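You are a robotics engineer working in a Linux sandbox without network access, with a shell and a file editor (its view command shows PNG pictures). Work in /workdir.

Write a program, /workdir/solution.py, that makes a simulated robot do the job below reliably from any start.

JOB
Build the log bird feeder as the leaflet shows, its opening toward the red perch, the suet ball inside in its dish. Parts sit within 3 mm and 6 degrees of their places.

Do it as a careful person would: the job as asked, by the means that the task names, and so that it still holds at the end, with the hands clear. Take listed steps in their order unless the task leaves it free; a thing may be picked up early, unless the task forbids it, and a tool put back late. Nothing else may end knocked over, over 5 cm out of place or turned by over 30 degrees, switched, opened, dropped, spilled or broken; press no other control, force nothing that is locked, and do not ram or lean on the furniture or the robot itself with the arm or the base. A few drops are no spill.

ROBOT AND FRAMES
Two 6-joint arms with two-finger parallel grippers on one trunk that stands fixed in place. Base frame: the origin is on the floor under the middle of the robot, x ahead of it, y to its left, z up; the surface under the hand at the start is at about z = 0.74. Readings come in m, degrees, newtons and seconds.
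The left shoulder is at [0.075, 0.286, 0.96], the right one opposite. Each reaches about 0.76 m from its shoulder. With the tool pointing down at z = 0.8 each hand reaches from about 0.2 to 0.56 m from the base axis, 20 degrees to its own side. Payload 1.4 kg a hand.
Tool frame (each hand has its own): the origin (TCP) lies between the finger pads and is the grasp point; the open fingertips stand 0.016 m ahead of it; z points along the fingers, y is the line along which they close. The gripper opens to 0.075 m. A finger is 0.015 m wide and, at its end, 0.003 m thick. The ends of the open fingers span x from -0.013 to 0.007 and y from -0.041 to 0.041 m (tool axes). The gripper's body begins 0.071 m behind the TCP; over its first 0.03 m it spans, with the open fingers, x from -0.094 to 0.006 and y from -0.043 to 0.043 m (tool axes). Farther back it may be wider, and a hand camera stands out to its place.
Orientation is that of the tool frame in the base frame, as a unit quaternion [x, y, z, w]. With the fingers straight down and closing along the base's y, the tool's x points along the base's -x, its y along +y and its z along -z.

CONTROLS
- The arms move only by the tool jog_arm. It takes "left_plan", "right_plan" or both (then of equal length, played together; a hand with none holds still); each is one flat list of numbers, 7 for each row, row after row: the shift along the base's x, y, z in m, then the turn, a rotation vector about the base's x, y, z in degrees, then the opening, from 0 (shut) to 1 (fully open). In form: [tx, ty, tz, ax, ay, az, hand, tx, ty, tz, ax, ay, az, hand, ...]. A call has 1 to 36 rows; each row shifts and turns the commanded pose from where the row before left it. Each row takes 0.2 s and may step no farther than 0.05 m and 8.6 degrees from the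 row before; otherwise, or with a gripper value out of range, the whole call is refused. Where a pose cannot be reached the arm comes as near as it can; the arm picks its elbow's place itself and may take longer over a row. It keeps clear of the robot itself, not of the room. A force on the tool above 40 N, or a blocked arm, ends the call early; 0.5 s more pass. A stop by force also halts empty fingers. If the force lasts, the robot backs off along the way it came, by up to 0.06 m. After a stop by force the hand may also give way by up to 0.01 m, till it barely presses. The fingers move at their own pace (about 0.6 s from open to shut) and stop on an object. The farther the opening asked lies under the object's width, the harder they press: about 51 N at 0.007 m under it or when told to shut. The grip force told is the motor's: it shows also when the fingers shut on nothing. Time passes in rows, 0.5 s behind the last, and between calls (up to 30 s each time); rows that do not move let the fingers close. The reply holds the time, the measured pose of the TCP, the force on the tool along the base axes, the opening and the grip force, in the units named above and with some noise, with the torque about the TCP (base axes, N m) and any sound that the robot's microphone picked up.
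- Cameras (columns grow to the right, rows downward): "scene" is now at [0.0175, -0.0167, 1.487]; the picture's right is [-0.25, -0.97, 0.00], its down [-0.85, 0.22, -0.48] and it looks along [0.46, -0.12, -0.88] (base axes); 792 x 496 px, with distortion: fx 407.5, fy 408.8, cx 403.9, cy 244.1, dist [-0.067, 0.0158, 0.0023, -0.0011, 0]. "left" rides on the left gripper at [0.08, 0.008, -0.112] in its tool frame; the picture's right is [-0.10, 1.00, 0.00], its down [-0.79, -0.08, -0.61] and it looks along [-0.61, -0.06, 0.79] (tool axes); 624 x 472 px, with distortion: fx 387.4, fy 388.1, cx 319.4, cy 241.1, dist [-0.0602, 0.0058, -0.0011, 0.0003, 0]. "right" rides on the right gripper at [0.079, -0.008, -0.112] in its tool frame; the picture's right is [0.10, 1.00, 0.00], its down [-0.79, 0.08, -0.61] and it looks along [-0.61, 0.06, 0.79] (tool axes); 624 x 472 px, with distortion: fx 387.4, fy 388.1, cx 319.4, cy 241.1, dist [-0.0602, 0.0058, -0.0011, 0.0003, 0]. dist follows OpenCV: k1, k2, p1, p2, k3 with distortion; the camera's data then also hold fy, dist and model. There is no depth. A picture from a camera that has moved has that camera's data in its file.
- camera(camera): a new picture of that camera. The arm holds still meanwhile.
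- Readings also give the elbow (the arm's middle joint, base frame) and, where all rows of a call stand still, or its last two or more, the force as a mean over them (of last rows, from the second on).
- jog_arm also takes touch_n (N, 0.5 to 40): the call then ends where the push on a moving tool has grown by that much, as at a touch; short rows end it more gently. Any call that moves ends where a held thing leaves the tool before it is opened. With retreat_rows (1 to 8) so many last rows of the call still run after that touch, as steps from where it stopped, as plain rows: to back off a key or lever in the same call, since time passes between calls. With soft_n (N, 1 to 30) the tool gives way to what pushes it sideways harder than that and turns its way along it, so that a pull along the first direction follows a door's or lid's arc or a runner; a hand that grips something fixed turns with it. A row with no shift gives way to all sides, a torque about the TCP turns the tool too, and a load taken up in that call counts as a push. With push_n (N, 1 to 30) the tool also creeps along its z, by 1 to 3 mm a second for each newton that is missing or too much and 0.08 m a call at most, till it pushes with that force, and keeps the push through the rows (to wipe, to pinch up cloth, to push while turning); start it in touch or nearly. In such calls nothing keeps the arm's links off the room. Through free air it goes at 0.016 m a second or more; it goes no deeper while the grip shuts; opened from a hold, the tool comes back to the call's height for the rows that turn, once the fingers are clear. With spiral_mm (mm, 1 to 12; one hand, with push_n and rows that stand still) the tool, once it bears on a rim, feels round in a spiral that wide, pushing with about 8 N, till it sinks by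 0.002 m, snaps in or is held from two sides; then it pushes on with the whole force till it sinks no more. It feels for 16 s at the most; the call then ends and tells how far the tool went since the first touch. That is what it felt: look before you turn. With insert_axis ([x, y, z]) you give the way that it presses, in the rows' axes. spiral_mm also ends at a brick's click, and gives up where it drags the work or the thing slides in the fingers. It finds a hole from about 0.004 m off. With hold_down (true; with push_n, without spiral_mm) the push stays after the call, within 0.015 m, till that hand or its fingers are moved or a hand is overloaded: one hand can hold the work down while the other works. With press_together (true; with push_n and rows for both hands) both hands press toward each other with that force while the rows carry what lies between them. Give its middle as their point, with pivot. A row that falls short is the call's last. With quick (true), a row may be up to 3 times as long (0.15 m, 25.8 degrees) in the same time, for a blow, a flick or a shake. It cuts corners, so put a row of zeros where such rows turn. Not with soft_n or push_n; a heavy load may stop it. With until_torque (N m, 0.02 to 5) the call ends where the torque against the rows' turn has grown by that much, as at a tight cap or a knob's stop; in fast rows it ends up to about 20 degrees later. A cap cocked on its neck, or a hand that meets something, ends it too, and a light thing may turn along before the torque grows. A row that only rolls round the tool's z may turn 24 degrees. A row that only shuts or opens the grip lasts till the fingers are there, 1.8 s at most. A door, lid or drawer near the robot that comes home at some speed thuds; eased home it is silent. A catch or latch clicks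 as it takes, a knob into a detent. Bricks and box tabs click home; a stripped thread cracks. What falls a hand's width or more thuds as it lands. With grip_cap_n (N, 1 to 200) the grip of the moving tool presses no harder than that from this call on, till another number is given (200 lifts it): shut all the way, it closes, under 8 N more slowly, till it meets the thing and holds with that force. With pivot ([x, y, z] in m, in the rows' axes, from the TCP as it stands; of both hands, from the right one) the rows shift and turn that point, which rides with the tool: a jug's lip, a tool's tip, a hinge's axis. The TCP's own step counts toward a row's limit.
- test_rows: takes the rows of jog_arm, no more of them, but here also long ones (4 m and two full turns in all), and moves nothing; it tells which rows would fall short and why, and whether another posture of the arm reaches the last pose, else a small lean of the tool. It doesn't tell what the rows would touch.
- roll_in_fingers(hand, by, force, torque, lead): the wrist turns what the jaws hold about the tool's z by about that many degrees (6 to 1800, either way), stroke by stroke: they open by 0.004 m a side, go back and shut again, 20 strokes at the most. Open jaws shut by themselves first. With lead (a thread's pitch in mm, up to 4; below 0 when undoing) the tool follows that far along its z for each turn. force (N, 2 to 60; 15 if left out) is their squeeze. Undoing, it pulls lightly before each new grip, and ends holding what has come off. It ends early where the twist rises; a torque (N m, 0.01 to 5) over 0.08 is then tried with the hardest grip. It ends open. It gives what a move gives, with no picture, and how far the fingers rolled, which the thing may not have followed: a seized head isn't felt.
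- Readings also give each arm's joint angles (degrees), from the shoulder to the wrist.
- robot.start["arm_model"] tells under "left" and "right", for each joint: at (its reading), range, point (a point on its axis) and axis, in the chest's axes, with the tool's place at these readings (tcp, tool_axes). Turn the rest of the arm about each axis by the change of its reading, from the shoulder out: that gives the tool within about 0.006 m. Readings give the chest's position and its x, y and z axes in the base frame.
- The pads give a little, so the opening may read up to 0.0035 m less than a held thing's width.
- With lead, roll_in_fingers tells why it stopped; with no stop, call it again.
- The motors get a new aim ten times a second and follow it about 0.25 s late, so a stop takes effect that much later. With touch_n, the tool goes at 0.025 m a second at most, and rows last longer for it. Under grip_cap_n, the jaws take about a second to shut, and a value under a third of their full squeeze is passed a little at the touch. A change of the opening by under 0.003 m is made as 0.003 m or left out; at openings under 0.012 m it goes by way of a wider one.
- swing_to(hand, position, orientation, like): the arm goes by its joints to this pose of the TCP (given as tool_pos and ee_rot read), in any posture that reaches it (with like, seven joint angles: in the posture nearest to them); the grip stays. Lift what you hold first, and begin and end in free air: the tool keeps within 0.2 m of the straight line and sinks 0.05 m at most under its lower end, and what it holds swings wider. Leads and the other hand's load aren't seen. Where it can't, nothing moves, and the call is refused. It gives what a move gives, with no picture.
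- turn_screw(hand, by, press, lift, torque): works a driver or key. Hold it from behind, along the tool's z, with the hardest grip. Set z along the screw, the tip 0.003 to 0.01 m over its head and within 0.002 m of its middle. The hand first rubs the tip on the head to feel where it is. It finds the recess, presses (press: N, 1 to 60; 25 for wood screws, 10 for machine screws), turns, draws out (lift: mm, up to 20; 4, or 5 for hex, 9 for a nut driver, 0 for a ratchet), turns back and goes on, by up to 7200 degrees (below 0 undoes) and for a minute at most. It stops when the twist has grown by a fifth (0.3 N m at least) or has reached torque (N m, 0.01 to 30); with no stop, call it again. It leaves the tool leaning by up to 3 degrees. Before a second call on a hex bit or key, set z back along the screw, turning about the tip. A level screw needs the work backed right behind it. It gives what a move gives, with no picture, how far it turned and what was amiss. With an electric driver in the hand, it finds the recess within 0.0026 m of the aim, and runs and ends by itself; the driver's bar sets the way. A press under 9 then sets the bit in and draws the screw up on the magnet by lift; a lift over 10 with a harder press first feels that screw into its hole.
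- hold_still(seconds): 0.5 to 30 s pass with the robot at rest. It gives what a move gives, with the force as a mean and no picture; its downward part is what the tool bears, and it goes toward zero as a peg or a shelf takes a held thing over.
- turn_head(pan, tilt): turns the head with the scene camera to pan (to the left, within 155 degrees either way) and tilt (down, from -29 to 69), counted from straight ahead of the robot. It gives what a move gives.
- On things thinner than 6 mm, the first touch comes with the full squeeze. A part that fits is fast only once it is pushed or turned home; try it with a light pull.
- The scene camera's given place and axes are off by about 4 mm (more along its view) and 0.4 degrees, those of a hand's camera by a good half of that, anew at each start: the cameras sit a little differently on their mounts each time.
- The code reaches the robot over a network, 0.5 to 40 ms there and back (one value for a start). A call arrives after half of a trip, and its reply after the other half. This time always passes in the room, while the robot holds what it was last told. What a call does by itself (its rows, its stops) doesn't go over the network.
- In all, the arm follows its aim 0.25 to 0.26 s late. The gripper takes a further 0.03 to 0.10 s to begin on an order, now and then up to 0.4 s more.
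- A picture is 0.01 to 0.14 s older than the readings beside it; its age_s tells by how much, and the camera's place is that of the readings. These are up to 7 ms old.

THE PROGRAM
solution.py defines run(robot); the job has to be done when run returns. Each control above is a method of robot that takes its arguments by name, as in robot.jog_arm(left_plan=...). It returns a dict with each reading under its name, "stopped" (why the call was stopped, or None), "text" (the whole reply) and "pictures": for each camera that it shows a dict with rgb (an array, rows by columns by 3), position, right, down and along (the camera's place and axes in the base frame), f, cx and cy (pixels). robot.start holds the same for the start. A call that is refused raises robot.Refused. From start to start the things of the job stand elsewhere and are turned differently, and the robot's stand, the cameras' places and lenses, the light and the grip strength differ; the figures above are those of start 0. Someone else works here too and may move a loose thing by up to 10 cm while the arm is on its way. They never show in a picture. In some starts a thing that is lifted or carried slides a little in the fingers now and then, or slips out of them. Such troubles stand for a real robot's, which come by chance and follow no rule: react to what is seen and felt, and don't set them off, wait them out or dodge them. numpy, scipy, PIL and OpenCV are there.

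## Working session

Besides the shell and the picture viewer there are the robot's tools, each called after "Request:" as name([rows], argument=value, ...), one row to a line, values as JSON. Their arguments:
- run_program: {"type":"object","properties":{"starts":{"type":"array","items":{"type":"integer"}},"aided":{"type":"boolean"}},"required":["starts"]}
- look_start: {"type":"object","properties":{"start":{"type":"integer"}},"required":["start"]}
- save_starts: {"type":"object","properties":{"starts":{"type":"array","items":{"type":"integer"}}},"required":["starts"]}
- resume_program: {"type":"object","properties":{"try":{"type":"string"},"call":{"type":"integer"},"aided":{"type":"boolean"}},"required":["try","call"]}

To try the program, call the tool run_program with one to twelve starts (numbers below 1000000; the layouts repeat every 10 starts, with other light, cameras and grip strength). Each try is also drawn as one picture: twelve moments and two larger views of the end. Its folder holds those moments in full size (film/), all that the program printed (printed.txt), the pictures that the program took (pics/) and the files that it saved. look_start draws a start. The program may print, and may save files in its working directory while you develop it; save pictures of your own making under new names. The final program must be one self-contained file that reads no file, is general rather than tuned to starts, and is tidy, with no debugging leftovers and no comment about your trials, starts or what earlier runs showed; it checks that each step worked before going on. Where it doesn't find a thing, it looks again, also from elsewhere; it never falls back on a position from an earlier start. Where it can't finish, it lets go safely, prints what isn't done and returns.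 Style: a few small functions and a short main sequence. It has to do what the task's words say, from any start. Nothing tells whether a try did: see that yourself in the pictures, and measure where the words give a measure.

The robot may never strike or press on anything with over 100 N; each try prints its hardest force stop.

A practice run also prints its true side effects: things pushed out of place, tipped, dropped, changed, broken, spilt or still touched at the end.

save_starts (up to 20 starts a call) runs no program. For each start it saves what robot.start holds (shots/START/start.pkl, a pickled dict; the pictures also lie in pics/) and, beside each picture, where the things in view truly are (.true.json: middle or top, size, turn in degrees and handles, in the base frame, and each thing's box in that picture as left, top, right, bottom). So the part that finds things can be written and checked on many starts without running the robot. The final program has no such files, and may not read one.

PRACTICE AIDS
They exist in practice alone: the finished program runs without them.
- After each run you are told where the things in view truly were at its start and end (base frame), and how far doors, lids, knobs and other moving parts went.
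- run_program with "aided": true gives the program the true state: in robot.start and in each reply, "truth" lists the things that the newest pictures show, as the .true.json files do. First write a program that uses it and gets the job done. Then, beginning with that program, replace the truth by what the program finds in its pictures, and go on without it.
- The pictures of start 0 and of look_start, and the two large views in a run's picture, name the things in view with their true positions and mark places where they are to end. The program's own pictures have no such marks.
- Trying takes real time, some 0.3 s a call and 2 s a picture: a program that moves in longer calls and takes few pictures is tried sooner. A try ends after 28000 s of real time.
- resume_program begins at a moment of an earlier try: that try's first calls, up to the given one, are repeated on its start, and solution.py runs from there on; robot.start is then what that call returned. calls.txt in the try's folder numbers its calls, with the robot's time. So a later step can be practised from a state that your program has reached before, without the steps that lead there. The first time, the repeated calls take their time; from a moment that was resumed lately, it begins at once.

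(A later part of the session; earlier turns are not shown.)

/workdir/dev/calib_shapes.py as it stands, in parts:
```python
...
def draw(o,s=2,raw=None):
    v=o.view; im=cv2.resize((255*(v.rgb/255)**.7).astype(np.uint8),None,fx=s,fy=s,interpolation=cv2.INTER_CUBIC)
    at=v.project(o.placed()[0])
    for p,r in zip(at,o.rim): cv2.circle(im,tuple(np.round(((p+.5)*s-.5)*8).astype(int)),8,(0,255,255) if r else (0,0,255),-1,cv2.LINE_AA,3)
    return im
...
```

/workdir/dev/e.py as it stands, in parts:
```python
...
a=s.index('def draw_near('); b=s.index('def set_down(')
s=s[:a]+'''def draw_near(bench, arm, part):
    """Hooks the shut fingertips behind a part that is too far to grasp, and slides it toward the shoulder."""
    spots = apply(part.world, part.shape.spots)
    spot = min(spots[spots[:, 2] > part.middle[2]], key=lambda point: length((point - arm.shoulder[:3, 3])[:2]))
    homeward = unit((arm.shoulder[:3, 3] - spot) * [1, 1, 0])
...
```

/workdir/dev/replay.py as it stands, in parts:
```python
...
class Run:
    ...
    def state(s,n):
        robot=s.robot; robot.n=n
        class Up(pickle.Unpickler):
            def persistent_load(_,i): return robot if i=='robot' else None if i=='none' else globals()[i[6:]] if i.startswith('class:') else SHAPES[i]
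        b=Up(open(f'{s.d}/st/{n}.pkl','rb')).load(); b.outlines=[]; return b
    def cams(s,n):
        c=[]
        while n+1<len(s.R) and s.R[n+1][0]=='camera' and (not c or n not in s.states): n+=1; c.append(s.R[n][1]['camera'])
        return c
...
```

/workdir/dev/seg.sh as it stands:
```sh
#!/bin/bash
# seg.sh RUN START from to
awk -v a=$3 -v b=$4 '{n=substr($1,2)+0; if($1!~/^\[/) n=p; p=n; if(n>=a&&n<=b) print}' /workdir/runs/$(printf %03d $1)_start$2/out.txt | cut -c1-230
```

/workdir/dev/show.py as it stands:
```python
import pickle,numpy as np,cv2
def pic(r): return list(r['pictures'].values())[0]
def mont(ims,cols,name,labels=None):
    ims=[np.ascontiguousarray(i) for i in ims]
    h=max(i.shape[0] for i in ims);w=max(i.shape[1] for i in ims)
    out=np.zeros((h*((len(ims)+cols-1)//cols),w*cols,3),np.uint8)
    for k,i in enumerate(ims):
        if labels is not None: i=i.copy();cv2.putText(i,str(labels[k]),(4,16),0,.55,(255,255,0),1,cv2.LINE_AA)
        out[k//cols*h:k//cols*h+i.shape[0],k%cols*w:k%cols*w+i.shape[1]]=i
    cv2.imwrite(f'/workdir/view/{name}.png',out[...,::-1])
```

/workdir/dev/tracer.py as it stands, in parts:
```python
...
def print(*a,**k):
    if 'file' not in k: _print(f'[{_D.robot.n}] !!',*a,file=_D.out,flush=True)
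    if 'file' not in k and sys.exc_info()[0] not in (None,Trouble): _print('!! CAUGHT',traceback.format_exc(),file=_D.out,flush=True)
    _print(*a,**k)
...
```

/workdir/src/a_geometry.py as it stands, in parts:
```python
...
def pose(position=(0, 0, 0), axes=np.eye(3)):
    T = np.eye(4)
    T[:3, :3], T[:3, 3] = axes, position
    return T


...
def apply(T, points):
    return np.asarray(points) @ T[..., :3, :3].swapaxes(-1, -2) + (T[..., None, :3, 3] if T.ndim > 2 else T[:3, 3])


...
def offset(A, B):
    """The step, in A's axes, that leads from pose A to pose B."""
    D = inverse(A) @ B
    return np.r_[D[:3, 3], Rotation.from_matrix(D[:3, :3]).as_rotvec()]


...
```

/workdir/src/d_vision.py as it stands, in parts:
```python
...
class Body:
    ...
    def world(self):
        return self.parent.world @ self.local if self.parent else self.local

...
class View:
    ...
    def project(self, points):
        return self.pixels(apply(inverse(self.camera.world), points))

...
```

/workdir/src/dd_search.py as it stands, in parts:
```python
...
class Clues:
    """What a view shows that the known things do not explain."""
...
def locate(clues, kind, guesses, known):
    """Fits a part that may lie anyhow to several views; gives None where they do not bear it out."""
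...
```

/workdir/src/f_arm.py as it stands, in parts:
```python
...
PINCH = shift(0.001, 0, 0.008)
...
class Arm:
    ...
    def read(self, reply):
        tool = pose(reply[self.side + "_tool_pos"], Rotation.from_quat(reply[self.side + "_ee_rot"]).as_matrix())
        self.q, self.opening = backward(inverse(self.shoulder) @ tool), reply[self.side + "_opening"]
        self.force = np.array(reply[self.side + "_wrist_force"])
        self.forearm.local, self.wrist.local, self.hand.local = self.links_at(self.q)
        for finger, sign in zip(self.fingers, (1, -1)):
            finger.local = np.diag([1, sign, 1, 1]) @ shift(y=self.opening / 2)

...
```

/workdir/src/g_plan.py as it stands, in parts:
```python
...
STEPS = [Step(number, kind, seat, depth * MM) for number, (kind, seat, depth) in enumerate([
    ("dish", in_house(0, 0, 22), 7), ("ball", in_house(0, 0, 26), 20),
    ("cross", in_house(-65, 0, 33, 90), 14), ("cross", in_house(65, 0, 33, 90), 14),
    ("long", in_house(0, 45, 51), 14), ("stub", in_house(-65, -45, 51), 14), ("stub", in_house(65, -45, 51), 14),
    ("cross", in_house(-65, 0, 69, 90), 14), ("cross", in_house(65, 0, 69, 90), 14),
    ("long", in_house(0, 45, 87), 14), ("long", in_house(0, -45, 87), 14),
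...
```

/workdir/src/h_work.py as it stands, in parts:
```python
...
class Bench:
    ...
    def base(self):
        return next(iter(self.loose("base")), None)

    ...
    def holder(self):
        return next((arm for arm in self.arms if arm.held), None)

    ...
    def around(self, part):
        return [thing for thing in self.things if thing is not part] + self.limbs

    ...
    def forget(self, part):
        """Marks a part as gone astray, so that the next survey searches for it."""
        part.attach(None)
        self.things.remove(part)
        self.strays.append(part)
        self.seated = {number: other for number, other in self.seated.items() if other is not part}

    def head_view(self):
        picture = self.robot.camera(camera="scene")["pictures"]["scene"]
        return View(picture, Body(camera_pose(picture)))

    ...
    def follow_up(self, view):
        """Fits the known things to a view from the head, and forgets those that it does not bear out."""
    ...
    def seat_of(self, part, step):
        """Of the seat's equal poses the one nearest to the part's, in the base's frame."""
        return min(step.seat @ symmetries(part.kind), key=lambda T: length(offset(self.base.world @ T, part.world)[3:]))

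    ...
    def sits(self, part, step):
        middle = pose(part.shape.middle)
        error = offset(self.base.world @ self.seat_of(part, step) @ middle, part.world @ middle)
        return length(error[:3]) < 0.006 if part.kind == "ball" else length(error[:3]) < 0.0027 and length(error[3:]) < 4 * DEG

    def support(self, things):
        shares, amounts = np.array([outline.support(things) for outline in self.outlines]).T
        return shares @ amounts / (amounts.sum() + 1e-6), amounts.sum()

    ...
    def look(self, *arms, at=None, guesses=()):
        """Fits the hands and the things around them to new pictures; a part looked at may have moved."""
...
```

```bash
cd /workdir/dev; cat sg.sh; ./sg.sh 26 2000 830 965 | cut -c1-170; cat tracer.py
```

```text
#!/bin/bash
/workdir/dev/seg.sh $@ | sed 's/ d([^)]*)//g; s/ look//; s/ [0-9]*s\]/]/; s/ [0-9.]*$//' | cut -c1-170
[831]   r sup.32 part.68/52 err(-0.0 -0.1 3.5 1.0 -5.1 1.2) F(0 -1 3)
[833]   r sup.30 part.40/58 err(-0.2 -2.4 0.5 0.4 -0.0 0.2) F(0 0 3)
[835]   shut 23.6 24.6 F(1 0 1)
[837]   r sup.23 part.47/77 pinch(0.6 0.5 -0.6 -0.0 -1.9 0.3) err(-1.1 -0.4 1.2 0.0 1.9 -0.3) F(1 1 -3)
[837] SEAT turret right (509 -219 938) tilt47 lean0 q(-8 45 70 71 45 -73)
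[841]   rl sup.58/.50 part.68/80,.51/54 pinch(0.6 0.4 -2.0 -0.1 -4.5 0.5) err(-4.9 -6.5 48.9 -1.0 4.8 -0.4) F(-6 2 -1)
[844]   rl sup.54/.52 part.71/80,.55/53 pinch(0.6 0.4 -2.0 -0.1 -4.4 0.4) err(0.8 -2.5 19.1 0.3 0.9 -0.6) F(-0 0 1)
[847]   rl sup.53/.52 part.67/80,.59/53 pinch(0.4 0.4 -1.6 -0.1 -4.3 0.4) err(1.4 0.2 15.2 -0.1 -0.1 0.1) F(-0 0 1)
[850]   rl sup.52/.54 part.69/80,.59/50 pinch(0.3 0.4 -1.4 -0.0 -4.2 0.4) err(0.8 1.0 0.4 0.2 -0.1 0.3) F(2 -1 3)
[852]   CHECK
[854]   REFIT turret (-1.5 1.3 -4.8 -2.8 -0.2 -0.0)
[854]   rl sup.42/.45 part.02/54,.02/50 err(-1.5 1.3 -4.8 -2.8 -0.2 -0.0) F(1 -0 -2)
[857]   REFIT turret (-1.5 4.8 -2.6 -8.1 -3.5 -1.0)
[857]   rl sup.47/.45 part.06/79,.03/50 err(-2.0 4.6 -2.7 -8.1 -3.6 -0.9) F(5 -1 2)
[860]   rl sup.47/.45 part.02/72,.01/56 err(0.0 -0.1 0.0 0.0 0.0 0.0) F(4 1 -0)
[860] !! Trouble: the turret does not sit right
[867]   seats 0:0.00/0 1:0.00/0 2:0.81/4 3:0.59/6 4:0.00/0 5:0.23/0 6:0.22/0 7:0.33/2 8:0.29/2 9:0.00/0 10:0.00/0 11:0.35/4 12:0.40/4 13:0.46/30 14:0.66/32 15:0.67/71
[867] survey False 18 gone [] new []
[869]   seats 0:0.00/0 1:0.00/0 2:0.80/4 3:0.49/5 4:0.00/0 5:0.29/0 6:0.11/0 7:0.47/2 8:0.20/2 9:0.00/0 10:0.00/0 11:0.49/4 12:0.26/4 13:0.50/29 14:0.57/31 15:0.66/69
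[869] survey False 18 gone [] new []
[871]   seats 0:0.00/0 1:0.00/0 2:0.74/5 3:0.52/6 4:0.00/0 5:0.04/0 6:0.07/0 7:0.21/2 8:0.33/2 9:0.00/0 10:0.00/0 11:0.37/4 12:0.53/4 13:0.47/33 14:0.59/34 15:0.69/77
[871] survey False 18 gone [] new []
[874]   r sup.51 part.00/0 err(-205.7 -509.6 740.1 0.1 0.1 0.6) F(-5 -2 -4)
[876]   r sup.54 part.00/0 err(-205.7 -509.6 740.1 0.1 0.1 0.6) F(4 2 2)
[877]   LOCATE turret ('(456 -168 894)', 'up', '(-0.9 -0.5 0.1)', 'propped') 3s
[877] === STEP 16 turret
[877] PICK turret right (449 -171 907) tilt38 lean23 c5.9 at(-7 0 28) w28 o71 mis17 q(29 14 108 39 -35 -100)
[879]   r sup.57 part.66/100 err(-27.4 16.2 -32.1 -0.2 2.8 -0.8) F(-0 0 2)
[881]   r sup.56 part.64/95 err(-23.4 16.4 -34.8 -0.1 0.3 0.0) F(-0 -1 2)
[883]   r sup.50 part.64/86 err(1.0 -1.1 -1.0 -0.0 -0.6 -0.3) F(0 -1 1)
[885]   shut 23.8 22.3 F(-2 -1 4)
[887]   REFIT turret (-0.3 0.0 -0.2 -0.0 -10.6 -0.0)
[887]   r sup.50 part.33/97 pinch(0.1 0.2 0.5 -0.5 -11.3 0.2) err(-0.7 -0.1 -1.1 0.5 10.7 -0.2) F(-0 0 -3)
[887] DOWN turret right (368 -83 783) tilt40 lean-0 q(61 39 117 20 -40 93)
[890]   r sup.38 part.31/93 pinch(0.2 0.2 0.3 -0.6 -11.2 0.1) err(-6.3 -3.3 16.5 -0.8 0.2 -0.1) F(-2 0 1)
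[895]   seats 0:0.00/0 1:0.00/0 2:0.78/4 3:0.60/6 4:0.00/0 5:0.15/1 6:0.08/1 7:0.32/2 8:0.26/2 9:0.00/0 10:0.00/0 11:0.26/4 12:0.34/4 13:0.40/30 14:0.65/31 15:0.69/71
[895] survey True 19 gone ['turret'] new [('turret', '(392 -68 752)', np.float64(0.1))]
[897]   r sup.47 part.00/0 err(2.4 1.2 3.1 0.6 1.6 -0.6) F(-3 -2 -2)
[899]   r sup.43 part.00/0 err(2.4 1.2 3.1 0.6 1.6 -0.6) F(5 4 1)
[900]   LOCATE turret ('(394 -102 753)', 'up', '(-1.0 0.0 0.1)', 'flat') 3s
[900] === STEP 16 turret
[900] PICK turret right (392 -90 760) tilt37 lean-1 c6.5 at(-2 0 26) w28 o46 mis17 q(52 64 70 65 -29 52)
[903]   r sup.43 part.39/120 err(27.1 -1.1 -40.2 0.1 0.1 -0.4) F(-2 -2 2)
[905]   r sup.37 part.28/145 err(1.0 0.8 0.1 -0.0 0.4 0.1) F(-1 -0 3)
[907]   shut 23.6 24.4 F(-1 -2 0)
[909]   REFIT turret (2.4 -0.0 -3.0 0.0 -2.3 -0.0)
[909]   r sup.56 part.64/147 pinch(6.2 -0.0 -4.7 -0.3 -2.5 0.0) err(-5.4 0.0 5.2 0.3 2.9 -0.0) F(1 1 -2)
[909] taker (433 9 934) tilt71 lean-45 (-18 35 91 24 -72 -12) at (0 5 36)
[909] HAND turret right (438 -13 936) tilt52 lean45 q(25 16 122 -9 26 -93)
[914]   lr sup.42/.49 part.62/48,.60/146 pinch(6.4 0.0 -5.2 -0.3 -2.6 0.0) err(5.9 2.5 -60.3 0.6 -1.0 -1.3) F(6 2 -1)
[917]   lr sup.42/.49 part.57/54,.60/146 pinch(6.4 0.0 -5.2 -0.3 -2.3 0.0) err(-0.5 -0.1 -40.8 0.4 -0.1 0.2) F(6 1 -1)
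[920]   lr sup.44/.43 part.51/59,.52/63 pinch(6.2 -0.0 -4.9 -0.3 -1.9 0.0) err(-0.8 -0.6 1.1 0.4 -0.3 0.2) F(6 1 -1)
[922]   shut 27.2 22.7 F(1 1 0)
[926]   lr sup.43/.52 part.39/59,.66/72 pinch(2.2 0.0 0.2 -0.4 -0.3 -0.5) err(-3.0 0.0 0.9 0.4 -0.0 0.5) F(1 1 0)
[927] === STEP 16 turret
[927] DOWN turret left (302 3 780) tilt32 lean-1 q(-31 37 119 19 -35 95)
[929]   l sup.59 part.70/59 pinch(3.1 0.0 -0.9 -0.4 0.3 -0.5) err(-0.2 0.2 17.3 0.7 0.1 0.1) F(-1 -0 1)
[934]   seats 0:0.00/0 1:0.00/0 2:0.80/5 3:0.61/6 4:0.00/0 5:0.14/1 6:0.09/1 7:0.33/2 8:0.23/2 9:0.00/0 10:0.00/0 11:0.44/4 12:0.38/4 13:0.39/29 14:0.63/32 15:0.67/71
[934] survey True 19 gone [] new []
[934] === STEP 16 turret
[934] PICK turret right (304 0 780) tilt12 lean-0 c0.4 at(-5 0 32) w28 o43 mis0 q(54 36 101 41 13 102)
[937]   r sup.73 part.73/87 err(-10.0 -1.7 -44.6 -0.4 -1.2 -0.1) F(0 0 1)
[939]   r sup.62 part.62/112 err(1.4 1.0 1.1 -0.2 -0.0 0.0) F(0 -0 2)
[941]   shut 27.2 24.2 F(3 2 4)
[943]   r sup.60 part.60/112 pinch(-1.3 0.6 -0.9 -1.2 0.5 0.5) err(2.7 -0.4 2.1 1.2 -0.5 -0.5) F(0 -0 -3)
[943] SEAT turret right (501 -205 948) tilt13 lean-1 q(14 37 61 67 -5 -9)
[947]   rl sup.51/.48 part.50/112,.32/31 pinch(-1.3 0.6 -0.8 -1.2 0.4 0.5) err(0.1 4.2 47.5 -0.0 0.4 0.5) F(-6 -2 -4)
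[950]   rl sup.55/.47 part.52/112,.54/31 pinch(-1.6 0.6 -0.5 -1.3 0.5 0.6) err(-1.1 1.7 15.6 -0.5 1.6 -0.4) F(7 2 3)
[953]   rl sup.54/.47 part.48/112,.51/29 pinch(-1.4 0.6 -0.6 -1.3 0.4 0.6) err(-0.6 -0.9 15.8 -0.0 -0.3 -0.1) F(6 1 1)
[956]   rl sup.53/.49 part.49/112,.64/29 pinch(-1.0 0.6 -1.0 -1.3 0.1 0.6) err(-1.9 -0.5 0.3 0.0 -0.4 -0.0) F(6 3 2)
[958]   CHECK
[960]   REFIT turret (-9.0 -0.6 2.2 1.3 2.8 -0.4)
[960]   rl sup.48/.41 part.07/93,.02/62 err(-9.3 -0.6 2.1 1.3 2.8 -0.4) F(-7 -2 -3)
[963]   rl sup.44/.44 part.03/86,.01/61 err(-0.1 0.2 0.0 -0.2 -0.0 -0.0) F(4 -0 1)
"""debug wrapper: exec'd after the sources; logs to out.txt, saves overlays and bench state"""
import time,pickle,os,traceback,sys
sys.path.insert(0,'/workdir/dev')
from rec import Rec
np.set_printoptions(precision=1,suppress=True,linewidth=250,floatmode='fixed')
_U=np.array([1e3,1e3,1e3,1/DEG,1/DEG,1/DEG])
_KIND={'pale cross log':'cross','long log':'long','corner stub':'stub','pale gable':'gable','dark ridge beam':'ridge','shingle roof panel':'roof','red bell turret':'turret','green feed dish':'dish','suet ball':'ball','feeder base':'base'}
class _D: pass
def P(*a): print(f'[{_D.robot.n} {time.time()-_D.t0:.0f}s]',*a,file=_D.out,flush=True)
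def _draw(o,s=1.5):
    v=o.view; im=cv2.resize((255*(v.rgb/255)**.7).astype(np.uint8),None,fx=s,fy=s,interpolation=cv2.INTER_CUBIC)
    if len(o.points):
      for p,r in zip(v.project(o.placed()[0]),o.rim): cv2.circle(im,tuple(np.round(((p+.5)*s-.5)*8).astype(int)),7,(0,255,255) if r else (0,0,255),-1,cv2.LINE_AA,3)
    return im
def _f(v): return '('+' '.join(f'{x:.1f}' for x in v)+')'
def _i(v): return '('+' '.join(f'{x:.0f}' for x in v)+')'
def _desc(T): return f"{_i(T[:3,3]*1e3)} tilt{math.degrees(math.acos(np.clip(-T[2,2],-1,1))):.0f} lean{math.degrees(math.asin(np.clip(T[2,1],-1,1))):.0f}"
class _Pk(pickle.Pickler):
    def persistent_id(s,o):
        if o is _D.robot: return 'robot'
        if isinstance(o,Shape): return next(k for k,v in SHAPES.items() if v is o)
        if isinstance(o,(Outline,View)): return 'none'
        if isinstance(o,type) and globals().get(o.__name__) is o: return 'class:'+o.__name__
def _state(b):
    os.makedirs('st',exist_ok=True); _Pk(open(f'st/{_D.robot.n}.pkl','wb')).dump(b)
def load_state(path,robot):
    class Up(pickle.Unpickler):
        def persistent_load(s,i): return robot if i=='robot' else None if i=='none' else globals()[i[6:]] if i.startswith('class:') else SHAPES[i]
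    b=Up(open(path,'rb')).load(); b.outlines=[]; return b
def _wrap(owner,name,before=None,after=None):
    g=globals(); f=getattr(owner,name) if owner else g.get(name)
    if f is None: return
    def w(*a,**k):
        c=before(*a,**k) if before else None
        r=f(*a,**k)
        if after: after(r,c,*a,**k)
        return r
    setattr(owner,name,w) if owner else g.__setitem__(name,w)
def _look_b(b,*arms,**k): _state(b); return [a.hand.local for a in arms],time.process_time()
def _look_a(r,c,b,*arms,**k):
    t=f'  look {"".join(a.side[0] for a in arms)} sup'+'/'.join(f'{o.support(b.things)[0]:.2f}'[1:] for o in b.outlines)+' '+' '.join('d'+_f(offset(T,a.hand.local)*_U) for T,a in zip(c[0],arms))
    p=_D.part
    if p is not None:
        t+=' part'+','.join('{:.2f}/{:.0f}'.format(*o.support([p]))[1:] for o in b.outlines)
        for a in b.arms:
            if a.held: t+=' pinch'+_f(offset(PINCH,a.pinch.local)*_U)
        if _D.goal: t+=' err'+_f(_D.goal()*_U)
        tr=[x for x in (_D.robot.truth or []) if _KIND.get(x['name'])==p.kind]
        if tr and p.parent:
            x=min(tr,key=lambda x:length(x['centre']-p.world[:3,3])); t+=f" T{_i((apply(p.world,p.shape.middle)-x['centre'])*1e3)}"
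    P(t,'F'+_i(arms[0].force),f'{time.process_time()-c[1]:.1f}')
    os.makedirs('o',exist_ok=True)
    for i,o in enumerate(b.outlines): cv2.imwrite(f'o/{_D.robot.n}{"bc"[i-1] if i else ""}.jpg',_draw(o)[...,::-1],[1,85])
def _stock_a(r,c,b,v,*a,**k):
    new=[t for t in b.things if t not in c]; gone=[t for t in c if t not in b.things]
    if b.seated and b.outlines: P('  seats',' '.join('{}:{:.2f}/{:.0f}'.format(n,*b.support([p])) for n,p in b.seated.items()))
    P('survey',r,len(b.things),'gone',[t.kind for t in gone],'new',[(t.kind,_i(t.world[:3,3]*1e3),round(t.world[2,2],1)) for t in new] if c else len(new))
    os.makedirs('o',exist_ok=True); cv2.imwrite(f'o/{_D.robot.n}.jpg',_draw(Outline(v,b.things),2)[...,::-1],[1,85])
def _stock_b(b,v,*a,**k): _state(b); return list(b.things)
def _pick_b(b,arm,part,pick,*a):
    _D.part=part; W=[None]
    _D.goal=lambda: offset(part.world@(pick.tools if part.parent else pick.approach),arm.hand.world)
    P('PICK',part.kind,arm.side,_desc(part.world@pick.approach),f'c{pick.cost:.1f} at{_i((pick.tools@PINCH)[:3,3]*1e3)} w{pick.width*1e3:.0f} o{pick.opening*1e3:.0f} mis{math.degrees(math.acos(min(1,pick.approach[:3,1]@pick.tools[:3,1]))):.0f} q{_i(arm.angles_for(part.world@pick.approach)/DEG)}')
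def _put_b(name):
    def f(b,arm,target,*a):
        p=_D.part=arm.held; _D.goal=lambda: offset(target,p.world); T=target@inverse(arm.held_pose())
        if name=='HAND': tk=[x for x in b.arms if x is not arm][0]; _D.goal=lambda: offset(p.world@a[0].tools,tk.hand.world); P('taker',_desc(target@a[0].tools),_i(tk.angles_for(target@a[0].tools)/DEG),'at',_i((a[0].tools@PINCH)[:3,3]*1e3))
        P(name,p.kind,arm.side,_desc(T),'q'+_i(arm.angles_for(T)/DEG))
    return f
_wrap(Bench,'look',_look_b,_look_a); _wrap(Bench,'take_stock',_stock_b,_stock_a)
_wrap(None,'pick_up',_pick_b); _wrap(None,'set_in',_put_b('SEAT')); _wrap(None,'set_down',_put_b('DOWN')); _wrap(None,'hand_over',_put_b('HAND'))
_wrap(None,'close_on',None,lambda r,c,arm,*a,**k:P(f'  shut {arm.opening*1e3:.1f}',_D.robot.last[arm.side+'_finger_force'],'F'+_i(arm.force)))
_wrap(None,'advance',lambda b,*a:(_state(b),P('=== STEP',b.due.number,b.due.kind)))
_wrap(None,'refit',lambda v,p,m,*a:m.local,lambda r,c,v,p,m,*a:r and P('  REFIT',p.kind,_f(offset(c,m.local)*_U)))
def _chk(b,arm,part,step):
    _D.goal=lambda: min((offset(T,part.local) for T in step.seat@symmetries(part.kind)),key=lambda e:length(e[3:])); P('  CHECK')
_wrap(None,'check_seat',_chk)
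def _loc(r,c,clues,kind,*a):
    P('  LOCATE',kind,r and (_i(r.middle*1e3),'up',_f(r.world[2,:3]),'flat' if lies_flat(r) else 'propped'),f'{time.process_time()-c:.0f}s')
    for i,c in enumerate(clues if r else []): cv2.imwrite(f'o/{_D.robot.n}L{i}.jpg',_draw(Outline(c.view,[r],a[1]))[...,::-1],[1,85])
_wrap(None,'locate',lambda *a:time.process_time(),_loc)
_wrap(Arm,'find_fingers',None,lambda r,c,a,p:P('MOUNT',a.side,_f(offset(MOUNTS[a.side],a.camera.local)*_U)))
def _dn(b,arm,part): _D.part=part; _D.goal=None; P('DRAG',part.kind,arm.side,_i(part.middle*1e3))
_wrap(None,'draw_near',_dn)
_run=run; _print=print
def print(*a,**k):
    if 'file' not in k: _print(f'[{_D.robot.n}] !!',*a,file=_D.out,flush=True)
    if 'file' not in k and sys.exc_info()[0] not in (None,Trouble): _print('!! CAUGHT',traceback.format_exc(),file=_D.out,flush=True)
    _print(*a,**k)
def run(robot):
    _D.robot=Rec(robot); _D.t0=time.time(); _D.out=open('out.txt','w'); _D.part=_D.goal=None; _D.robot.log=P
    try: (globals().get('dev_run') or _run)(_D.robot)
    except Exception: P(traceback.format_exc()); _print("CRASH",traceback.format_exc()[-150:])
    finally: P(f'END robot {_D.robot.spent:.0f}s cpu {time.process_time():.0f}s')
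```

```bash
cd /workdir/dev; cat replay.py; cat lib.py; cat ed.py; cat seq.py | head -50
```

```text
from lib import *
from rec import load
import os
BASE_Y=[-.2,-.2,0,-.2,-.2,-.25,-.25,-.2,-.15,-.15]
class Fake:
    Refused=RuntimeError
    def __init__(s,R): s.R=R; s.n=0; s.start=R[0][2]
    def camera(s,camera):
        s.n+=1; assert s.R[s.n][0]=='camera' and s.R[s.n][1]['camera']==camera,(s.n,s.R[s.n][:2],camera); return s.R[s.n][2]
class Run:
    def __init__(s,name):
        r,st=name.split('_'); s.d=f'/workdir/runs/{int(r):03d}_start{st}'; s.R=list(load(s.d+'/rec.pkl')); s.robot=Fake(s.R)
        s.states=sorted(int(f[:-4]) for f in os.listdir(s.d+'/st'))
        s.base=np.array([.505,BASE_Y[int(st)%10]])
    def state(s,n):
        robot=s.robot; robot.n=n
        class Up(pickle.Unpickler):
            def persistent_load(_,i): return robot if i=='robot' else None if i=='none' else globals()[i[6:]] if i.startswith('class:') else SHAPES[i]
        b=Up(open(f'{s.d}/st/{n}.pkl','rb')).load(); b.outlines=[]; return b
    def cams(s,n):
        c=[]
        while n+1<len(s.R) and s.R[n+1][0]=='camera' and (not c or n not in s.states): n+=1; c.append(s.R[n][1]['camera'])
        return c
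    def truth(s,n,body):
        tr=[t for t in s.R[n][2].get('truth') or [] if KIND.get(t['name'])==body.kind]
        c=apply(body.world,body.shape.middle)
        t=min(tr,key=lambda t:length(t['centre']-c),default=None)
        return t if t and length(t['centre']-c)<.04 else None
import sys,pickle,time,json,glob; sys.path.insert(0,'/workdir/dev')
for f in sorted(glob.glob('/workdir/src/*.py')): exec(compile(open(f).read(),f,'exec'))
from show import *
np.set_printoptions(precision=2,suppress=True,linewidth=190)
U=np.array([1e3,1e3,1e3,1/DEG,1/DEG,1/DEG])
KIND={'pale cross log':'cross','long log':'long','corner stub':'stub','pale gable':'gable','dark ridge beam':'ridge','shingle roof panel':'roof','red bell turret':'turret','green feed dish':'dish','suet ball':'ball'}
def true_parts(s):
    T={}
    for c in ('scene','left','right'):
        for t in json.load(open(f'/workdir/shots/{s%10}/pics/000_{c}.true.json'))['things']: T[tuple(t['centre'])]=(KIND[t['name']],on_table(*t['centre'][:2],t['yaw']))
    return list(T.values())
def draw(o,s=2):
    v=o.view; im=cv2.resize((255*(v.rgb/255)**.7).astype(np.uint8),None,fx=s,fy=s,interpolation=cv2.INTER_CUBIC)
    at=v.project(o.placed()[0])
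    for p,r in zip(at,o.rim): cv2.circle(im,tuple(np.round(((p+.5)*s-.5)*8).astype(int)),8 if s>1.2 else 3,(0,255,255) if r else (0,0,255),-1,cv2.LINE_AA,3)
    return im
def cam_pose(p): return pose(p['position'],Rotation.from_matrix(np.stack([p['right'],p['down'],p['along']],1)).as_matrix())
def sub(f,a,b,n=1):
    import glob
    f=glob.glob(f'/workdir/src/{f}*.py')[0]; s=open(f).read(); assert s.count(a)>=1,(f,a); assert n==0 or s.count(a)==n,(f,a,s.count(a)); open(f,'w').write(s.replace(a,b))
"""cache the in-hand look sequences of one kind (from shut to CHECK) for quick replays"""
from replay import *
import re,io
def collect(kind,runs):
    out=[]
    for r in runs:
        for d in sorted(glob.glob(f'/workdir/runs/{r:03d}_start*')):
            name=f"{r}_{d.split('start')[1]}"; L=open(d+'/out.txt').read().split('\n'); R=None
            for i,l in enumerate(L):
                if f' SEAT {kind} ' not in l: continue
                R=R or Run(name); a=max(int(re.match(r'\[(\d+)',x)[1]) for x in L[:i] if '  shut' in x)
                e=next(int(re.match(r'\[(\d+)',x)[1]) for x in L[i:] if 'CHECK' in x or '!!' in x or 'END' in x)
                ns=[n for n in R.states if a<=n<=e and R.cams(n) and R.cams(n)!=['scene']]
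                if len([o for o in out if o[0]==name])<2: out.append((name,[(n,open(f'{d}/st/{n}.pkl','rb').read(),R.cams(n),{k:R.R[k] for k in (0,n+1,n+2)}) for n in ns[:9]]))
    pickle.dump(out,open(f'/tmp/seq_{kind}.pkl','wb'))
def unpack(n,blob,cams,recs):
    robot=Fake(recs); robot.n=n
    class Up(pickle.Unpickler):
        def persistent_load(_,i): return robot if i=='robot' else None if i=='none' else globals()[i[6:]] if i.startswith('class:') else SHAPES[i]
    b=Up(io.BytesIO(blob)).load(); b.outlines=[]; return b,[[a for a in b.arms if a.side==s][0] for s in cams]
def play(kind,only=None,verbose=True,pics=None):
    allr=[]
    for name,seq in pickle.load(open(f'/tmp/seq_{kind}.pkl','rb')):
        if only and name not in only: continue
        keep=None; rows=[]; sup=[]
        for item in seq:
            b,arms=unpack(*item); arm=b.holder
            if not arm: break
            if keep is None: arm.pinch.prior=(PINCH,gripped(arm.held)); measure_hold(b,*arms)
            else: arm.pinch.local,arm.pinch.prior=keep; b.look(*arms,at=arm.held)
            keep=arm.pinch.local,arm.pinch.prior
            rows.append(np.r_[(arm.held_pose()-PINCH@arm.held.local)[:3,3]*1e3,offset(PINCH,arm.pinch.local)[3:]/DEG]); sup.append([o.support([arm.held])[0] for o in (b.outlines*2)[:2]])
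            if pics is not None: pics[name,item[0]]=[draw(o,1.5) for o in b.outlines]
        rows=np.array(rows); allr.append(np.r_[rows[1:].mean(0),rows.std(0),np.mean(sup[1:],0)])
        if verbose: print(name,seq[0][0],len(rows),'mean',rows[1:].mean(0).round(1),'sd',rows.std(0).round(1),'sup',np.mean(sup[1:],0))
    allr=np.array(allr); print('MEAN',allr[:,:6].mean(0),'RMS',np.sqrt((allr[:,:6]**2).mean(0)),'\n   SD',allr[:,6:12].mean(0),'sup',allr[:,12:].mean(0),flush=True)
def gripped(part): return GRIPPED_SPREAD+wobble(part)
if __name__=='__main__':
    for k in sys.argv[2:]: collect(k,list(map(int,sys.argv[1].split(','))))
```

```bash
cd /workdir/dev; export OMP_NUM_THREADS=1; cat > aud.py <<'EOF'
from replay import *
import re
def audit_at(R,n,number,pics=None):
    b=R.state(n); cams=R.cams(n); arms=[[a for a in b.arms if a.side==s][0] for s in cams]
    part=b.seated.get(number)
    if not part: return
    b.look(*arms,at=part)
    st=STEPS[number]; m=pose(part.shape.middle)
    e=offset(b.base.world@b.seat_of(part,st)@m,part.world@m)*U
    print(R.d[-9:],n,part.kind,'sits' if b.sits(part,st) else 'NOT ',e.round(1),['%.2f/%.0f'%o.support([part]) for o in b.outlines],flush=True)
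    if pics is not None: pics+= [draw(o,1.3) for o in b.outlines]
if __name__=='__main__':
    R=Run(sys.argv[1]); pics=[]
    for n in map(int,sys.argv[3:]):
        n=max(s for s in R.states if s<n); audit_at(R,n,int(sys.argv[2]),pics)
    rows=[np.hstack(pics[i:i+2]) for i in range(0,min(len(pics),4),2)]
    cv2.imwrite('/workdir/view/a.png',np.vstack(rows)[...,::-1])
EOF
./sg.sh 26 2000 755 815 | cut -c1-150; python aud.py 26_2000 13 857 947 759 773 777 781 785 789 793 797 841 844 847 850 854 860 950 953 956 960 963
```

```text
[755]   r sup.14 part.14/140 pinch(0.0 0.0 0.0 0.0 0.0 0.0) err(1.6 -0.0 -1.1 0.0 -0.3 0.0) F(1 -1 -3)
[755] SEAT turret right (493 -205 948) tilt60 lean-0 q(19 2 129 -13 -17 -6)
[759]   rl sup.29/.60 part.31/140,.62/26 pinch(-0.0 -0.2 0.0 0.1 1.3 -0.1) err(2.2 -4.2 45.9 -0.5 1.8 -0.8) F(3 1 1)
[762]   rl sup.32/.59 part.33/139,.58/28 pinch(-0.7 -0.2 1.0 0.1 1.7 -0.1) err(1.0 -2.3 14.4 -0.3 1.1 0.5) F(-0 -1 2)
[765]   rl sup.30/.59 part.31/139,.62/28 pinch(-1.0 -0.2 1.8 0.1 1.8 -0.1) err(-0.7 -1.0 15.0 0.1 -0.8 0.1) F(-1 -1 2)
[768]   rl sup.37/.58 part.34/138,.59/28 pinch(-0.7 -0.2 1.6 0.2 1.5 -0.1) err(0.4 1.5 17.5 -0.1 -0.7 -0.0) F(-1 -1 2)
[771]   rl sup.37/.57 part.34/138,.56/28 pinch(-0.8 -0.2 1.7 0.1 1.3 -0.1) err(0.4 1.9 14.9 0.1 -0.7 0.3) F(1 0 2)
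[774]   rl sup.30/.58 part.35/138,.50/28 pinch(-0.8 -0.2 1.6 0.1 1.0 -0.1) err(-1.0 -0.4 15.3 0.1 -0.1 -0.2) F(-0 -0 2)
[777]   rl sup.36/.58 part.31/138,.57/28 pinch(-1.0 -0.2 2.0 0.2 0.8 -0.1) err(9.5 1.0 12.2 0.8 -2.6 -0.7) F(-1 -0 5)
[781]   rl sup.24/.57 part.34/139,.55/27 pinch(-0.3 -0.2 0.6 0.1 1.2 -0.1) err(-2.6 0.7 16.3 0.3 1.3 -0.2) F(-0 -1 2)
[784]   rl sup.38/.58 part.35/138,.63/28 pinch(-1.0 -0.3 2.0 0.2 1.0 -0.1) err(2.3 -1.4 14.6 -0.4 -0.3 0.1) F(0 1 2)
[787]   rl sup.38/.58 part.33/139,.64/29 pinch(-1.1 -0.3 2.1 0.2 1.6 -0.1) err(-0.4 0.2 16.8 -0.5 0.6 0.3) F(1 -0 2)
[790]   rl sup.35/.57 part.34/139,.64/28 pinch(-1.2 -0.2 2.3 0.1 1.4 -0.1) err(7.2 0.5 9.6 0.6 -1.6 -0.4) F(0 -1 3)
[794]   rl sup.38/.58 part.37/139,.63/28 pinch(-1.1 -0.3 2.2 0.2 1.0 -0.1) err(-4.4 -1.2 13.5 0.2 0.5 -0.2) F(0 1 2)
[797]   rl sup.37/.58 part.33/140,.64/28 pinch(-1.0 -0.3 1.8 0.1 0.9 -0.1) err(-2.2 0.6 16.7 -0.2 -0.1 -0.1) F(-0 -0 3)
[800]   rl sup.37/.59 part.35/139,.72/27 pinch(-1.2 -0.3 2.1 0.1 1.3 -0.1) err(-2.6 0.1 1.0 0.0 0.0 -0.1) F(-0 -0 3)
[802]   CHECK
[804]   REFIT turret (-1.8 2.3 -5.5 -6.6 -1.5 -0.4)
[804]   rl sup.14/.52 part.03/103,.08/52 err(-1.9 2.3 -5.5 -6.5 -1.5 -0.4) F(0 0 -3)
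[807]   REFIT turret (-8.5 1.7 -2.2 2.4 2.6 -1.7)
[807]   rl sup.40/.53 part.05/90,.05/57 err(-8.4 1.7 -2.1 2.2 2.6 -1.7) F(-4 1 -3)
[810]   REFIT turret (-4.9 3.2 3.0 6.0 -1.5 1.2)
[810]   rl sup.48/.52 part.05/79,.03/57 err(-5.5 3.4 2.9 6.0 -1.5 1.2) F(4 0 2)
[810] !! Trouble: the turret does not sit right
start2000 855 ridge sits [-0.4  1.9  0.3 -0.8 -0.1 -0. ] ['0.54/75', '0.36/41']
start2000 945 ridge NOT  [  0.2   6.8  -0.6 -42.3   0.2   0.4] ['0.48/123', '0.72/43']
start2000 757 ridge sits [ 0.3  0.2 -0.1 -0.1  0.3  0.3] ['0.28/61', '0.64/57']
start2000 772 ridge NOT  [ 1.1 -0.5 -1.4 -9.8 -0.1 -0.5] ['0.52/123', '0.46/41']
start2000 775 ridge NOT  [  0.8   2.6   0.8 -15.4  -0.   -0. ] ['0.62/90', '0.61/40']
start2000 779 ridge NOT  [  0.3   2.1   1.5 -16.2   0.2   0.3] ['0.41/93', '0.59/38']
start2000 782 ridge NOT  [  1.1   2.4   0.8 -16.3   0.   -0.1] ['0.63/92', '0.61/39']
start2000 788 ridge sits [ 0.8 -0.4  0.6  0.4  0.2  0.6] ['0.40/124', '0.31/39']
start2000 792 ridge sits [1.1 0.  0.5 0.2 0.1 0.6] ['0.43/122', '0.34/37']
start2000 795 ridge sits [ 0.9 -0.   0.5  0.1  0.1  0.4] ['0.42/129', '0.35/39']
start2000 839 ridge NOT  [  0.1   5.7  -0.5 -35.8   0.5  -0.2] ['0.78/59', '0.50/56']
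start2000 842 ridge NOT  [  0.1   5.7  -0.8 -36.4   0.6  -0. ] ['0.78/63', '0.47/50']
start2000 845 ridge NOT  [  0.3   5.7  -0.9 -36.6   0.7   0. ] ['0.73/63', '0.47/44']
start2000 848 ridge NOT  [  0.2   5.7  -1.7 -48.1   0.7   0. ] ['0.76/59', '0.79/33']
start2000 852 ridge NOT  [  0.1   5.9  -0.7 -46.1   0.3   0.1] ['0.76/73', '0.55/43']
start2000 858 ridge sits [ 0.1  1.7  0.5 -0.7  0.2  0.2] ['0.51/73', '0.36/41']
start2000 948 ridge sits [ 0.1  1.9  0.5 -0.6  0.1  0.1] ['0.46/102', '0.34/48']
start2000 951 ridge sits [ 0.1  1.9  0.5 -0.6  0.1  0.1] ['0.46/104', '0.35/49']
start2000 954 ridge NOT  [  0.3   6.4  -0.8 -44.2   0.1   0.5] ['0.70/111', '0.68/35']
start2000 958 ridge sits [-0.1  2.2  0.4 -0.7  0.   0. ] ['0.45/98', '0.40/42']
start2000 961 ridge sits [-0.4  2.1  0.5 -0.7 -0.  -0.1] ['0.53/73', '0.40/43']
```

```bash
cd /workdir/dev; export OMP_NUM_THREADS=1; cat > t.py <<'EOF'
from replay import *
R=Run('26_2000'); ims=[]
for n in (759,762,765,768,771,774,777,800):
    s=max(x for x in R.states if x<n); b=R.state(s); arms=[[a for a in b.arms if a.side==c][0] for c in R.cams(s)]
    b.look(*arms,at=b.holder.held); o=b.outlines[1]
    c=o.view.project(apply(b.base.world@STEPS[16].seat,[0,0,.02])).astype(int)
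    im=draw(o,4)[(c[1]-55)*4:(c[1]+45)*4,(c[0]-45)*4:(c[0]+45)*4]; ims.append(im)
    print(n,(offset(b.base.world@b.seat_of(b.holder.held,STEPS[16]),b.holder.held.world)*U).round(1),(offset(PINCH,b.holder.pinch.local)*U).round(1),[round(x.support([b.holder.held])[0],2) for x in b.outlines])
cv2.imwrite('/workdir/view/a.png',np.vstack([np.hstack(ims[:4]),np.hstack(ims[4:])])[...,::-1])
EOF
python t.py
```

```text
759 [ 3.6 -6.  47.3 -2.5  0.7 -0.8] [-0.6 -0.6  1.7  1.2  0.4 -2.1] [np.float64(0.48), np.float64(0.59)]
762 [ 2.1 -4.  16.1 -2.5  0.3  0.5] [-0.8 -0.6  2.   1.2  0.9 -2. ] [np.float64(0.52), np.float64(0.62)]
765 [ 0.  -2.5 17.2 -2.4 -1.7  0.2] [-0.9 -0.6  2.2  1.2  1.  -2. ] [np.float64(0.5), np.float64(0.63)]
768 [ 1.1 -0.2 18.1 -2.2 -0.6 -0.1] [-0.8 -0.6  2.1  1.2  1.  -2. ] [np.float64(0.52), np.float64(0.64)]
771 [ 1.   0.2 16.8 -2.1 -0.9  0.4] [-0.9 -0.6  2.3  1.2  1.2 -2.1] [np.float64(0.51), np.float64(0.6)]
774 [-0.6 -2.1 16.5 -2.4  0.4 -0.1] [-1.  -0.6  2.2  1.2  1.  -2. ] [np.float64(0.52), np.float64(0.59)]
777 [ 9.8 -0.6 14.  -1.3 -2.4 -0.8] [-1.  -0.6  2.4  1.2  1.  -2. ] [np.float64(0.52), np.float64(0.62)]
800 [-2.2 -1.4  2.8 -1.9 -0.7 -0.1] [-1.  -0.6  2.3  1.   0.5 -1.7] [np.float64(0.53), np.float64(0.73)]
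```

View /workdir/view/a.png

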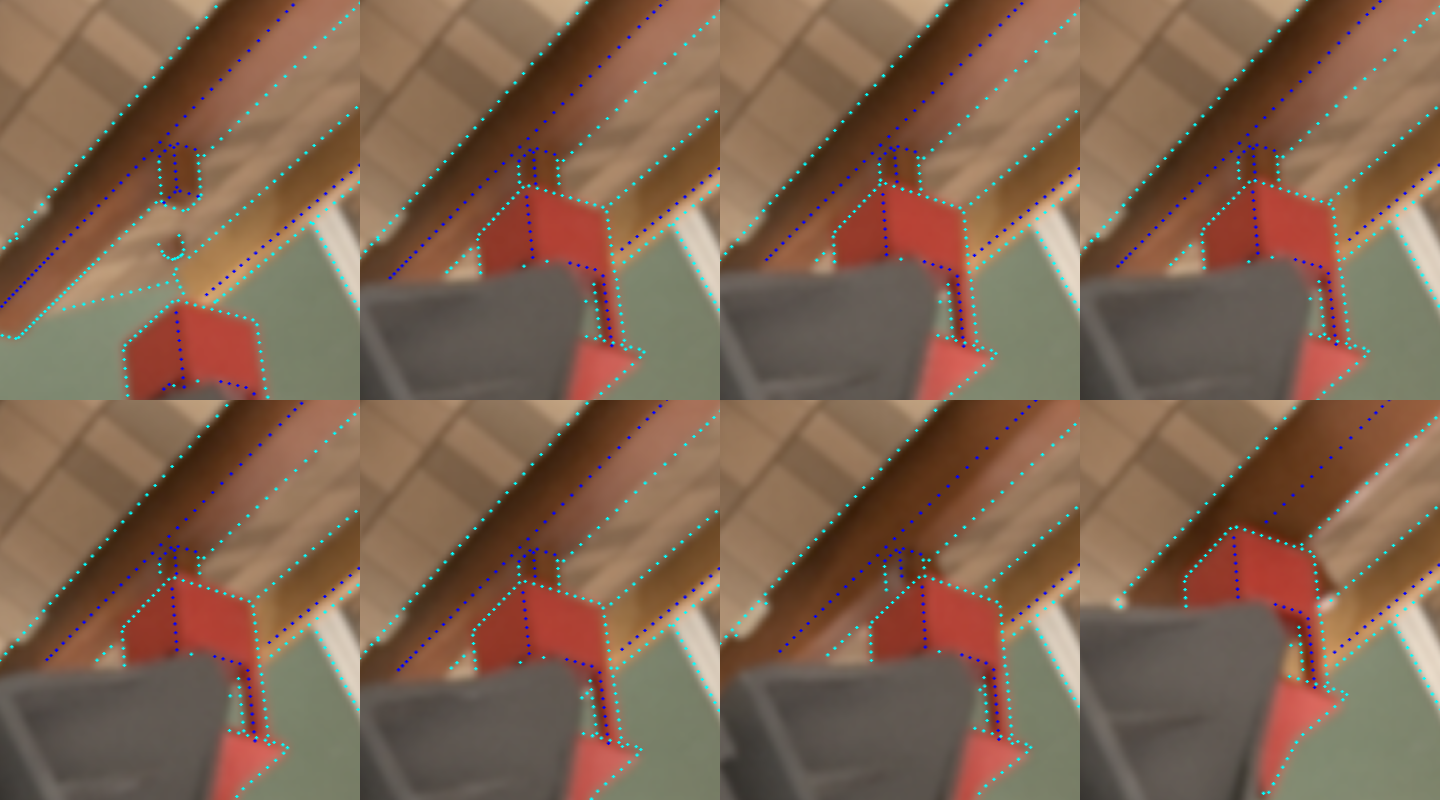

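```bash
cd /workdir; sed -n 95,180p src/dd_search.py
```

```text
class Clues:
    """What a view shows that the known things do not explain."""

    def __init__(self, view, known):
        self.view, view.camera = view, Body(view.camera.world)
        pixels = np.mgrid[:view.size[0]:2, :view.size[1]:2].T
        rays = view.rays(pixels.reshape(-1, 2).astype(float))
        self.distance, material, _ = (a.reshape(pixels.shape[:2]) for a in view.cast(rays, known))
        self.points = view.camera.world[:3, 3] + rays.reshape(*material.shape, 3) * self.distance[..., None]
        expected, chances = cv2.dilate(np.eye(OTHER + 1, dtype=np.uint8)[material], np.ones((3, 3))), view.chances[::2, ::2]
        self.gains = np.where(expected, -0.05, chances - 0.2 - 0.6 * (chances * expected).sum(2, keepdims=True))
        on_cloth = cv2.fillConvexPoly(np.zeros(material.shape, np.uint8), cloth_outline(view) // 2, 1)
        self.gains[(on_cloth == 0) & (material == CLOTH)] = -0.05

    def seeds(self, material):
        return self.points[cv2.blur(self.gains[..., material], (3, 3)) > 0.3]

    def score(self, shape, T):
        seen = (inverse(self.view.camera.world) @ T).astype(np.float32)
        spots = apply(seen, shape.spots.astype(np.float32))
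        toward, pixels = -(unit(spots.mean(1, keepdims=True)) @ seen[:, :3, :3])[:, 0], self.view.pixels(spots)
        u, v = np.moveaxis(np.clip(pixels + 1, 0, self.view.size - 1).astype(int) // 2, -1, 0)
        shown = self.view.holds(pixels) & (length(spots) < self.distance[v, u])
        return (np.where(shown, self.gains[v, u, shape.spot_materials], -0.08) * np.maximum(toward @ shape.spot_normals.T, 0)).mean(1)


def tumbled_poses(clues, kind):
    """The best matches for a part that may lie anyhow, also on other things."""
    shape, dice = SHAPES[kind], np.random.default_rng(0)
    seeds, size = np.vstack([clue.seeds(shape.materials[0]) for clue in clues]), shape.high - shape.low
    if len(seeds) < 3:
        return []
    tries = shift(*dice.choice(seeds, 8000).T) @ shift(z=dice.uniform(0.005, 0.035, 8000))
    tries[:, :3, :3] = np.eye(3) if kind == "ball" else Rotation.random(8000, 0).as_matrix()
    for step, count in ((0.4, 150), (0.4, 120), (0.3, 100), (0.3, 80), (0.2, 60), (0.2, 50), (0.12, 40), (0.08, 30), (0.05, 30), (0, 30)):
        tries = tries.reshape(-1, *tries.shape[-3:])
        gain = sum(clue.score(shape, tries.reshape(-1, 4, 4) @ pose(-shape.middle)) for clue in clues).reshape(tries.shape[:2])
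        order = np.argsort(-gain.max(0))[:count]
        best, gain = tries[gain.argmax(0)[order], order], gain.max(0)[order]
        scatter = dice.normal(size=(30, 6)) * dice.random((30, 6)) ** 2 * step * (np.arange(30) > 0)[:, None]
        tries = best @ np.array([nudge(row) for row in scatter * np.r_[0.02 + size / 3, np.array([4, 2, 2]) * (kind != "ball")]])[:, None]
    return list(best[gain > 0] @ pose(-shape.middle))


def locate(clues, kind, guesses, known):
    """Fits a part that may lie anyhow to several views; gives None where they do not bear it out."""
    def rated(T):
        part = Body(T, kind)
        outlines, _ = fit([clue.view for clue in clues], [part], {part: (T, spread(8, 0.01 if kind == "ball" else 12))}, (8, 4, 2), known)
        shares, amounts = np.array([outline.support([part]) for outline in outlines]).T
        gain = sum(clue.score(part.shape, part.local[None])[0] for clue in clues) / len(clues)
        sunk = TABLE_Z - apply(part.local, part.shape.corners)[:, 2].min()
        sure = shares @ amounts > 0.25 * FAINT_EDGES.get(kind, 1) * (amounts.sum() + 10) and sunk < 0.006
        return sure * (shares - 0.1) @ amounts * max(gain + 0.05, 0.005) * uprightness(part), part

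    results = [(0, None), *map(rated, [*guesses, *tumbled_poses(clues, kind)[:10]])]
    for changes in (turn("x", [90, 180, 270]), turn("z", [90, 180, 270]), shift(np.array([-20, -12, -6, 6, 12, 20]) * MM)):
        if part := max(results, key=itemgetter(0))[1]:
            middle = pose(part.shape.middle)
            results += map(rated, part.local @ middle @ changes @ inverse(middle) if kind != "ball" else [])
    return max(results, key=itemgetter(0))[1]


@functools.cache
def rests(kind):
    """The ways in which a thing can lie on the table."""
    turns = {"stub": [("x", 90), ("y", 90)], "roof": [("x", 164), ("x", 211)], "dish": [("x", 180)], "turret": [("x", 87)],
             "ball": [], "base": [], "leaflet": []}.get(kind, [("x", 90)])
    return [shift(z=-apply(T, SHAPES[kind].corners)[:, 2].min()) @ T for T in [np.eye(4), *(turn(*t) for t in turns)]]


def uprightness(body):
    """Favours the way up that a thing is most likely to have."""
    return np.interp((body.world @ symmetries(body.kind))[:, 2, 2].max(), (-1, 0, 1), (0.3 if body.kind == "dish" else 0.6, 0.88, 1))


def lies_flat(body):
    heights = np.sort(apply(body.world, body.shape.corners)[:, 2]) - TABLE_Z
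    return any(np.abs(heights - np.sort(apply(rest, body.shape.corners)[:, 2])).max() < 0.003 for rest in rests(body.kind))


def leeway(body, mm, degrees):
    """Covariance of a loose thing's step; what lies flat on the table stays so."""
    axes = block_diag(body.local[:3, :3], body.local[:3, :3])
    return axes.T @ spread([mm, mm, 0.05], [0.03, 0.03, degrees]) @ axes if lies_flat(body) else spread(mm, degrees)
```

```bash
cd /workdir/dev; export OMP_NUM_THREADS=1; cat > t.py <<'EOF'
from replay import *
import re
def test(R,ns):
    clues=[]
    hs=min((x for x in R.states if x>=ns[-1] and R.cams(x)==['scene']))
    b=R.state(hs); v=b.head_view(); b.follow_up(v); ridge=b.seated[13]; 
    clues.append(Clues(v,b.around(ridge)))
    for n in ns:
        s=max(x for x in R.states if x<n); b=R.state(s); arms=[[a for a in b.arms if a.side==c][0] for c in R.cams(s)]
        ridge=b.seated[13]; b.forget(ridge); b.look(*arms)
        clues+=[Clues(o.view,b.around(None)) for o in b.outlines]
    p=locate(clues,'ridge',[ridge.local],b.around(None))
    st=STEPS[13]; m=pose(ridge.shape.middle)
    print(R.d[-4:],ns,p and (b.sits(p,st),(offset(b.base.world@b.seat_of(p,st)@m,p.world@m)*U).round(1)),flush=True)
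    return b,p
for s in (2006,3001,3002,3003,3004,3005,3007):
    R=Run(f'26_{s}'); L=open(R.d+'/out.txt').read().split('\n')
    i=max(i for i,l in enumerate(L) if 'CHECK' in l); n=int(re.match(r'\[(\d+)',L[i+1])[1]); test(R,[n])
R=Run('26_2000')
for ns in ([784],[794],[874,876],[963]): b,p=test(R,ns)
pickle.dump(p.local,open('/tmp/tipped.pkl','wb'))
EOF
python t.py
```

```text
Traceback (most recent call last):
  File "/workdir/dev/t.py", line 18, in <module>
    i=max(i for i,l in enumerate(L) if 'CHECK' in l); n=int(re.match(r'\[(\d+)',L[i+1])[1]); test(R,[n])
                                                                                             ~~~~^^^^^^^
  File "/workdir/dev/t.py", line 5, in test
    hs=min((x for x in R.states if x>=ns[-1] and R.cams(x)==['scene']))
ValueError: min() iterable argument is empty
```

```bash
cd /workdir/dev; export OMP_NUM_THREADS=1; python - <<'EOF'
s=open('t.py').read()
s=s.replace("hs=min((x for x in R.states if x>=ns[-1] and R.cams(x)==['scene']))","hs=min((x for x in R.states if x>=ns[-1] and R.R[x][0]=='camera' and R.R[x][1]['camera']=='scene'))").replace("b=R.state(hs); v=","b=R.state(hs); b.robot.n-=1; v=")
open('t.py','w').write(s)
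EOF
python t.py
```

```text
2006 [555] (np.True_, array([-0.6,  0.5, -0.3, -0.1,  0.1,  0.2]))
3001 [647] (np.True_, array([ 0.5,  0.7, -0.3,  1.4,  0. , -0.2]))
3002 [545] (np.True_, array([-0.8, -0.1, -0.1,  1.1,  0.4, -0.1]))
3003 [573] (np.True_, array([-0.5,  0.9, -0.5, -0.3,  0.1,  0.1]))
3004 [758] (np.True_, array([-0.5,  0.8, -0.4,  0. ,  0.2,  0.4]))
3005 [591] (np.True_, array([-0.4,  0.2, -0.3,  0.3,  0.1, -0. ]))
3007 [583] (np.True_, array([ 0.6,  0.3, -0.4,  0. , -0. , -0.1]))
2000 [784] (np.False_, array([-1.4, -2.5,  0.4, 20.8,  0. , -0.3]))
2000 [794] (np.False_, array([  0.7,   4.1,  -0. , -38.2,   0. ,  -1. ]))
2000 [874, 876] (np.False_, array([ -0.2,   6.2,  -0.6, -40.9,   0.3,   0.9]))
2000 [963] (np.False_, array([ -0.2,   6.5,  -0.6, -44.4,   0.1,   0.2]))
```

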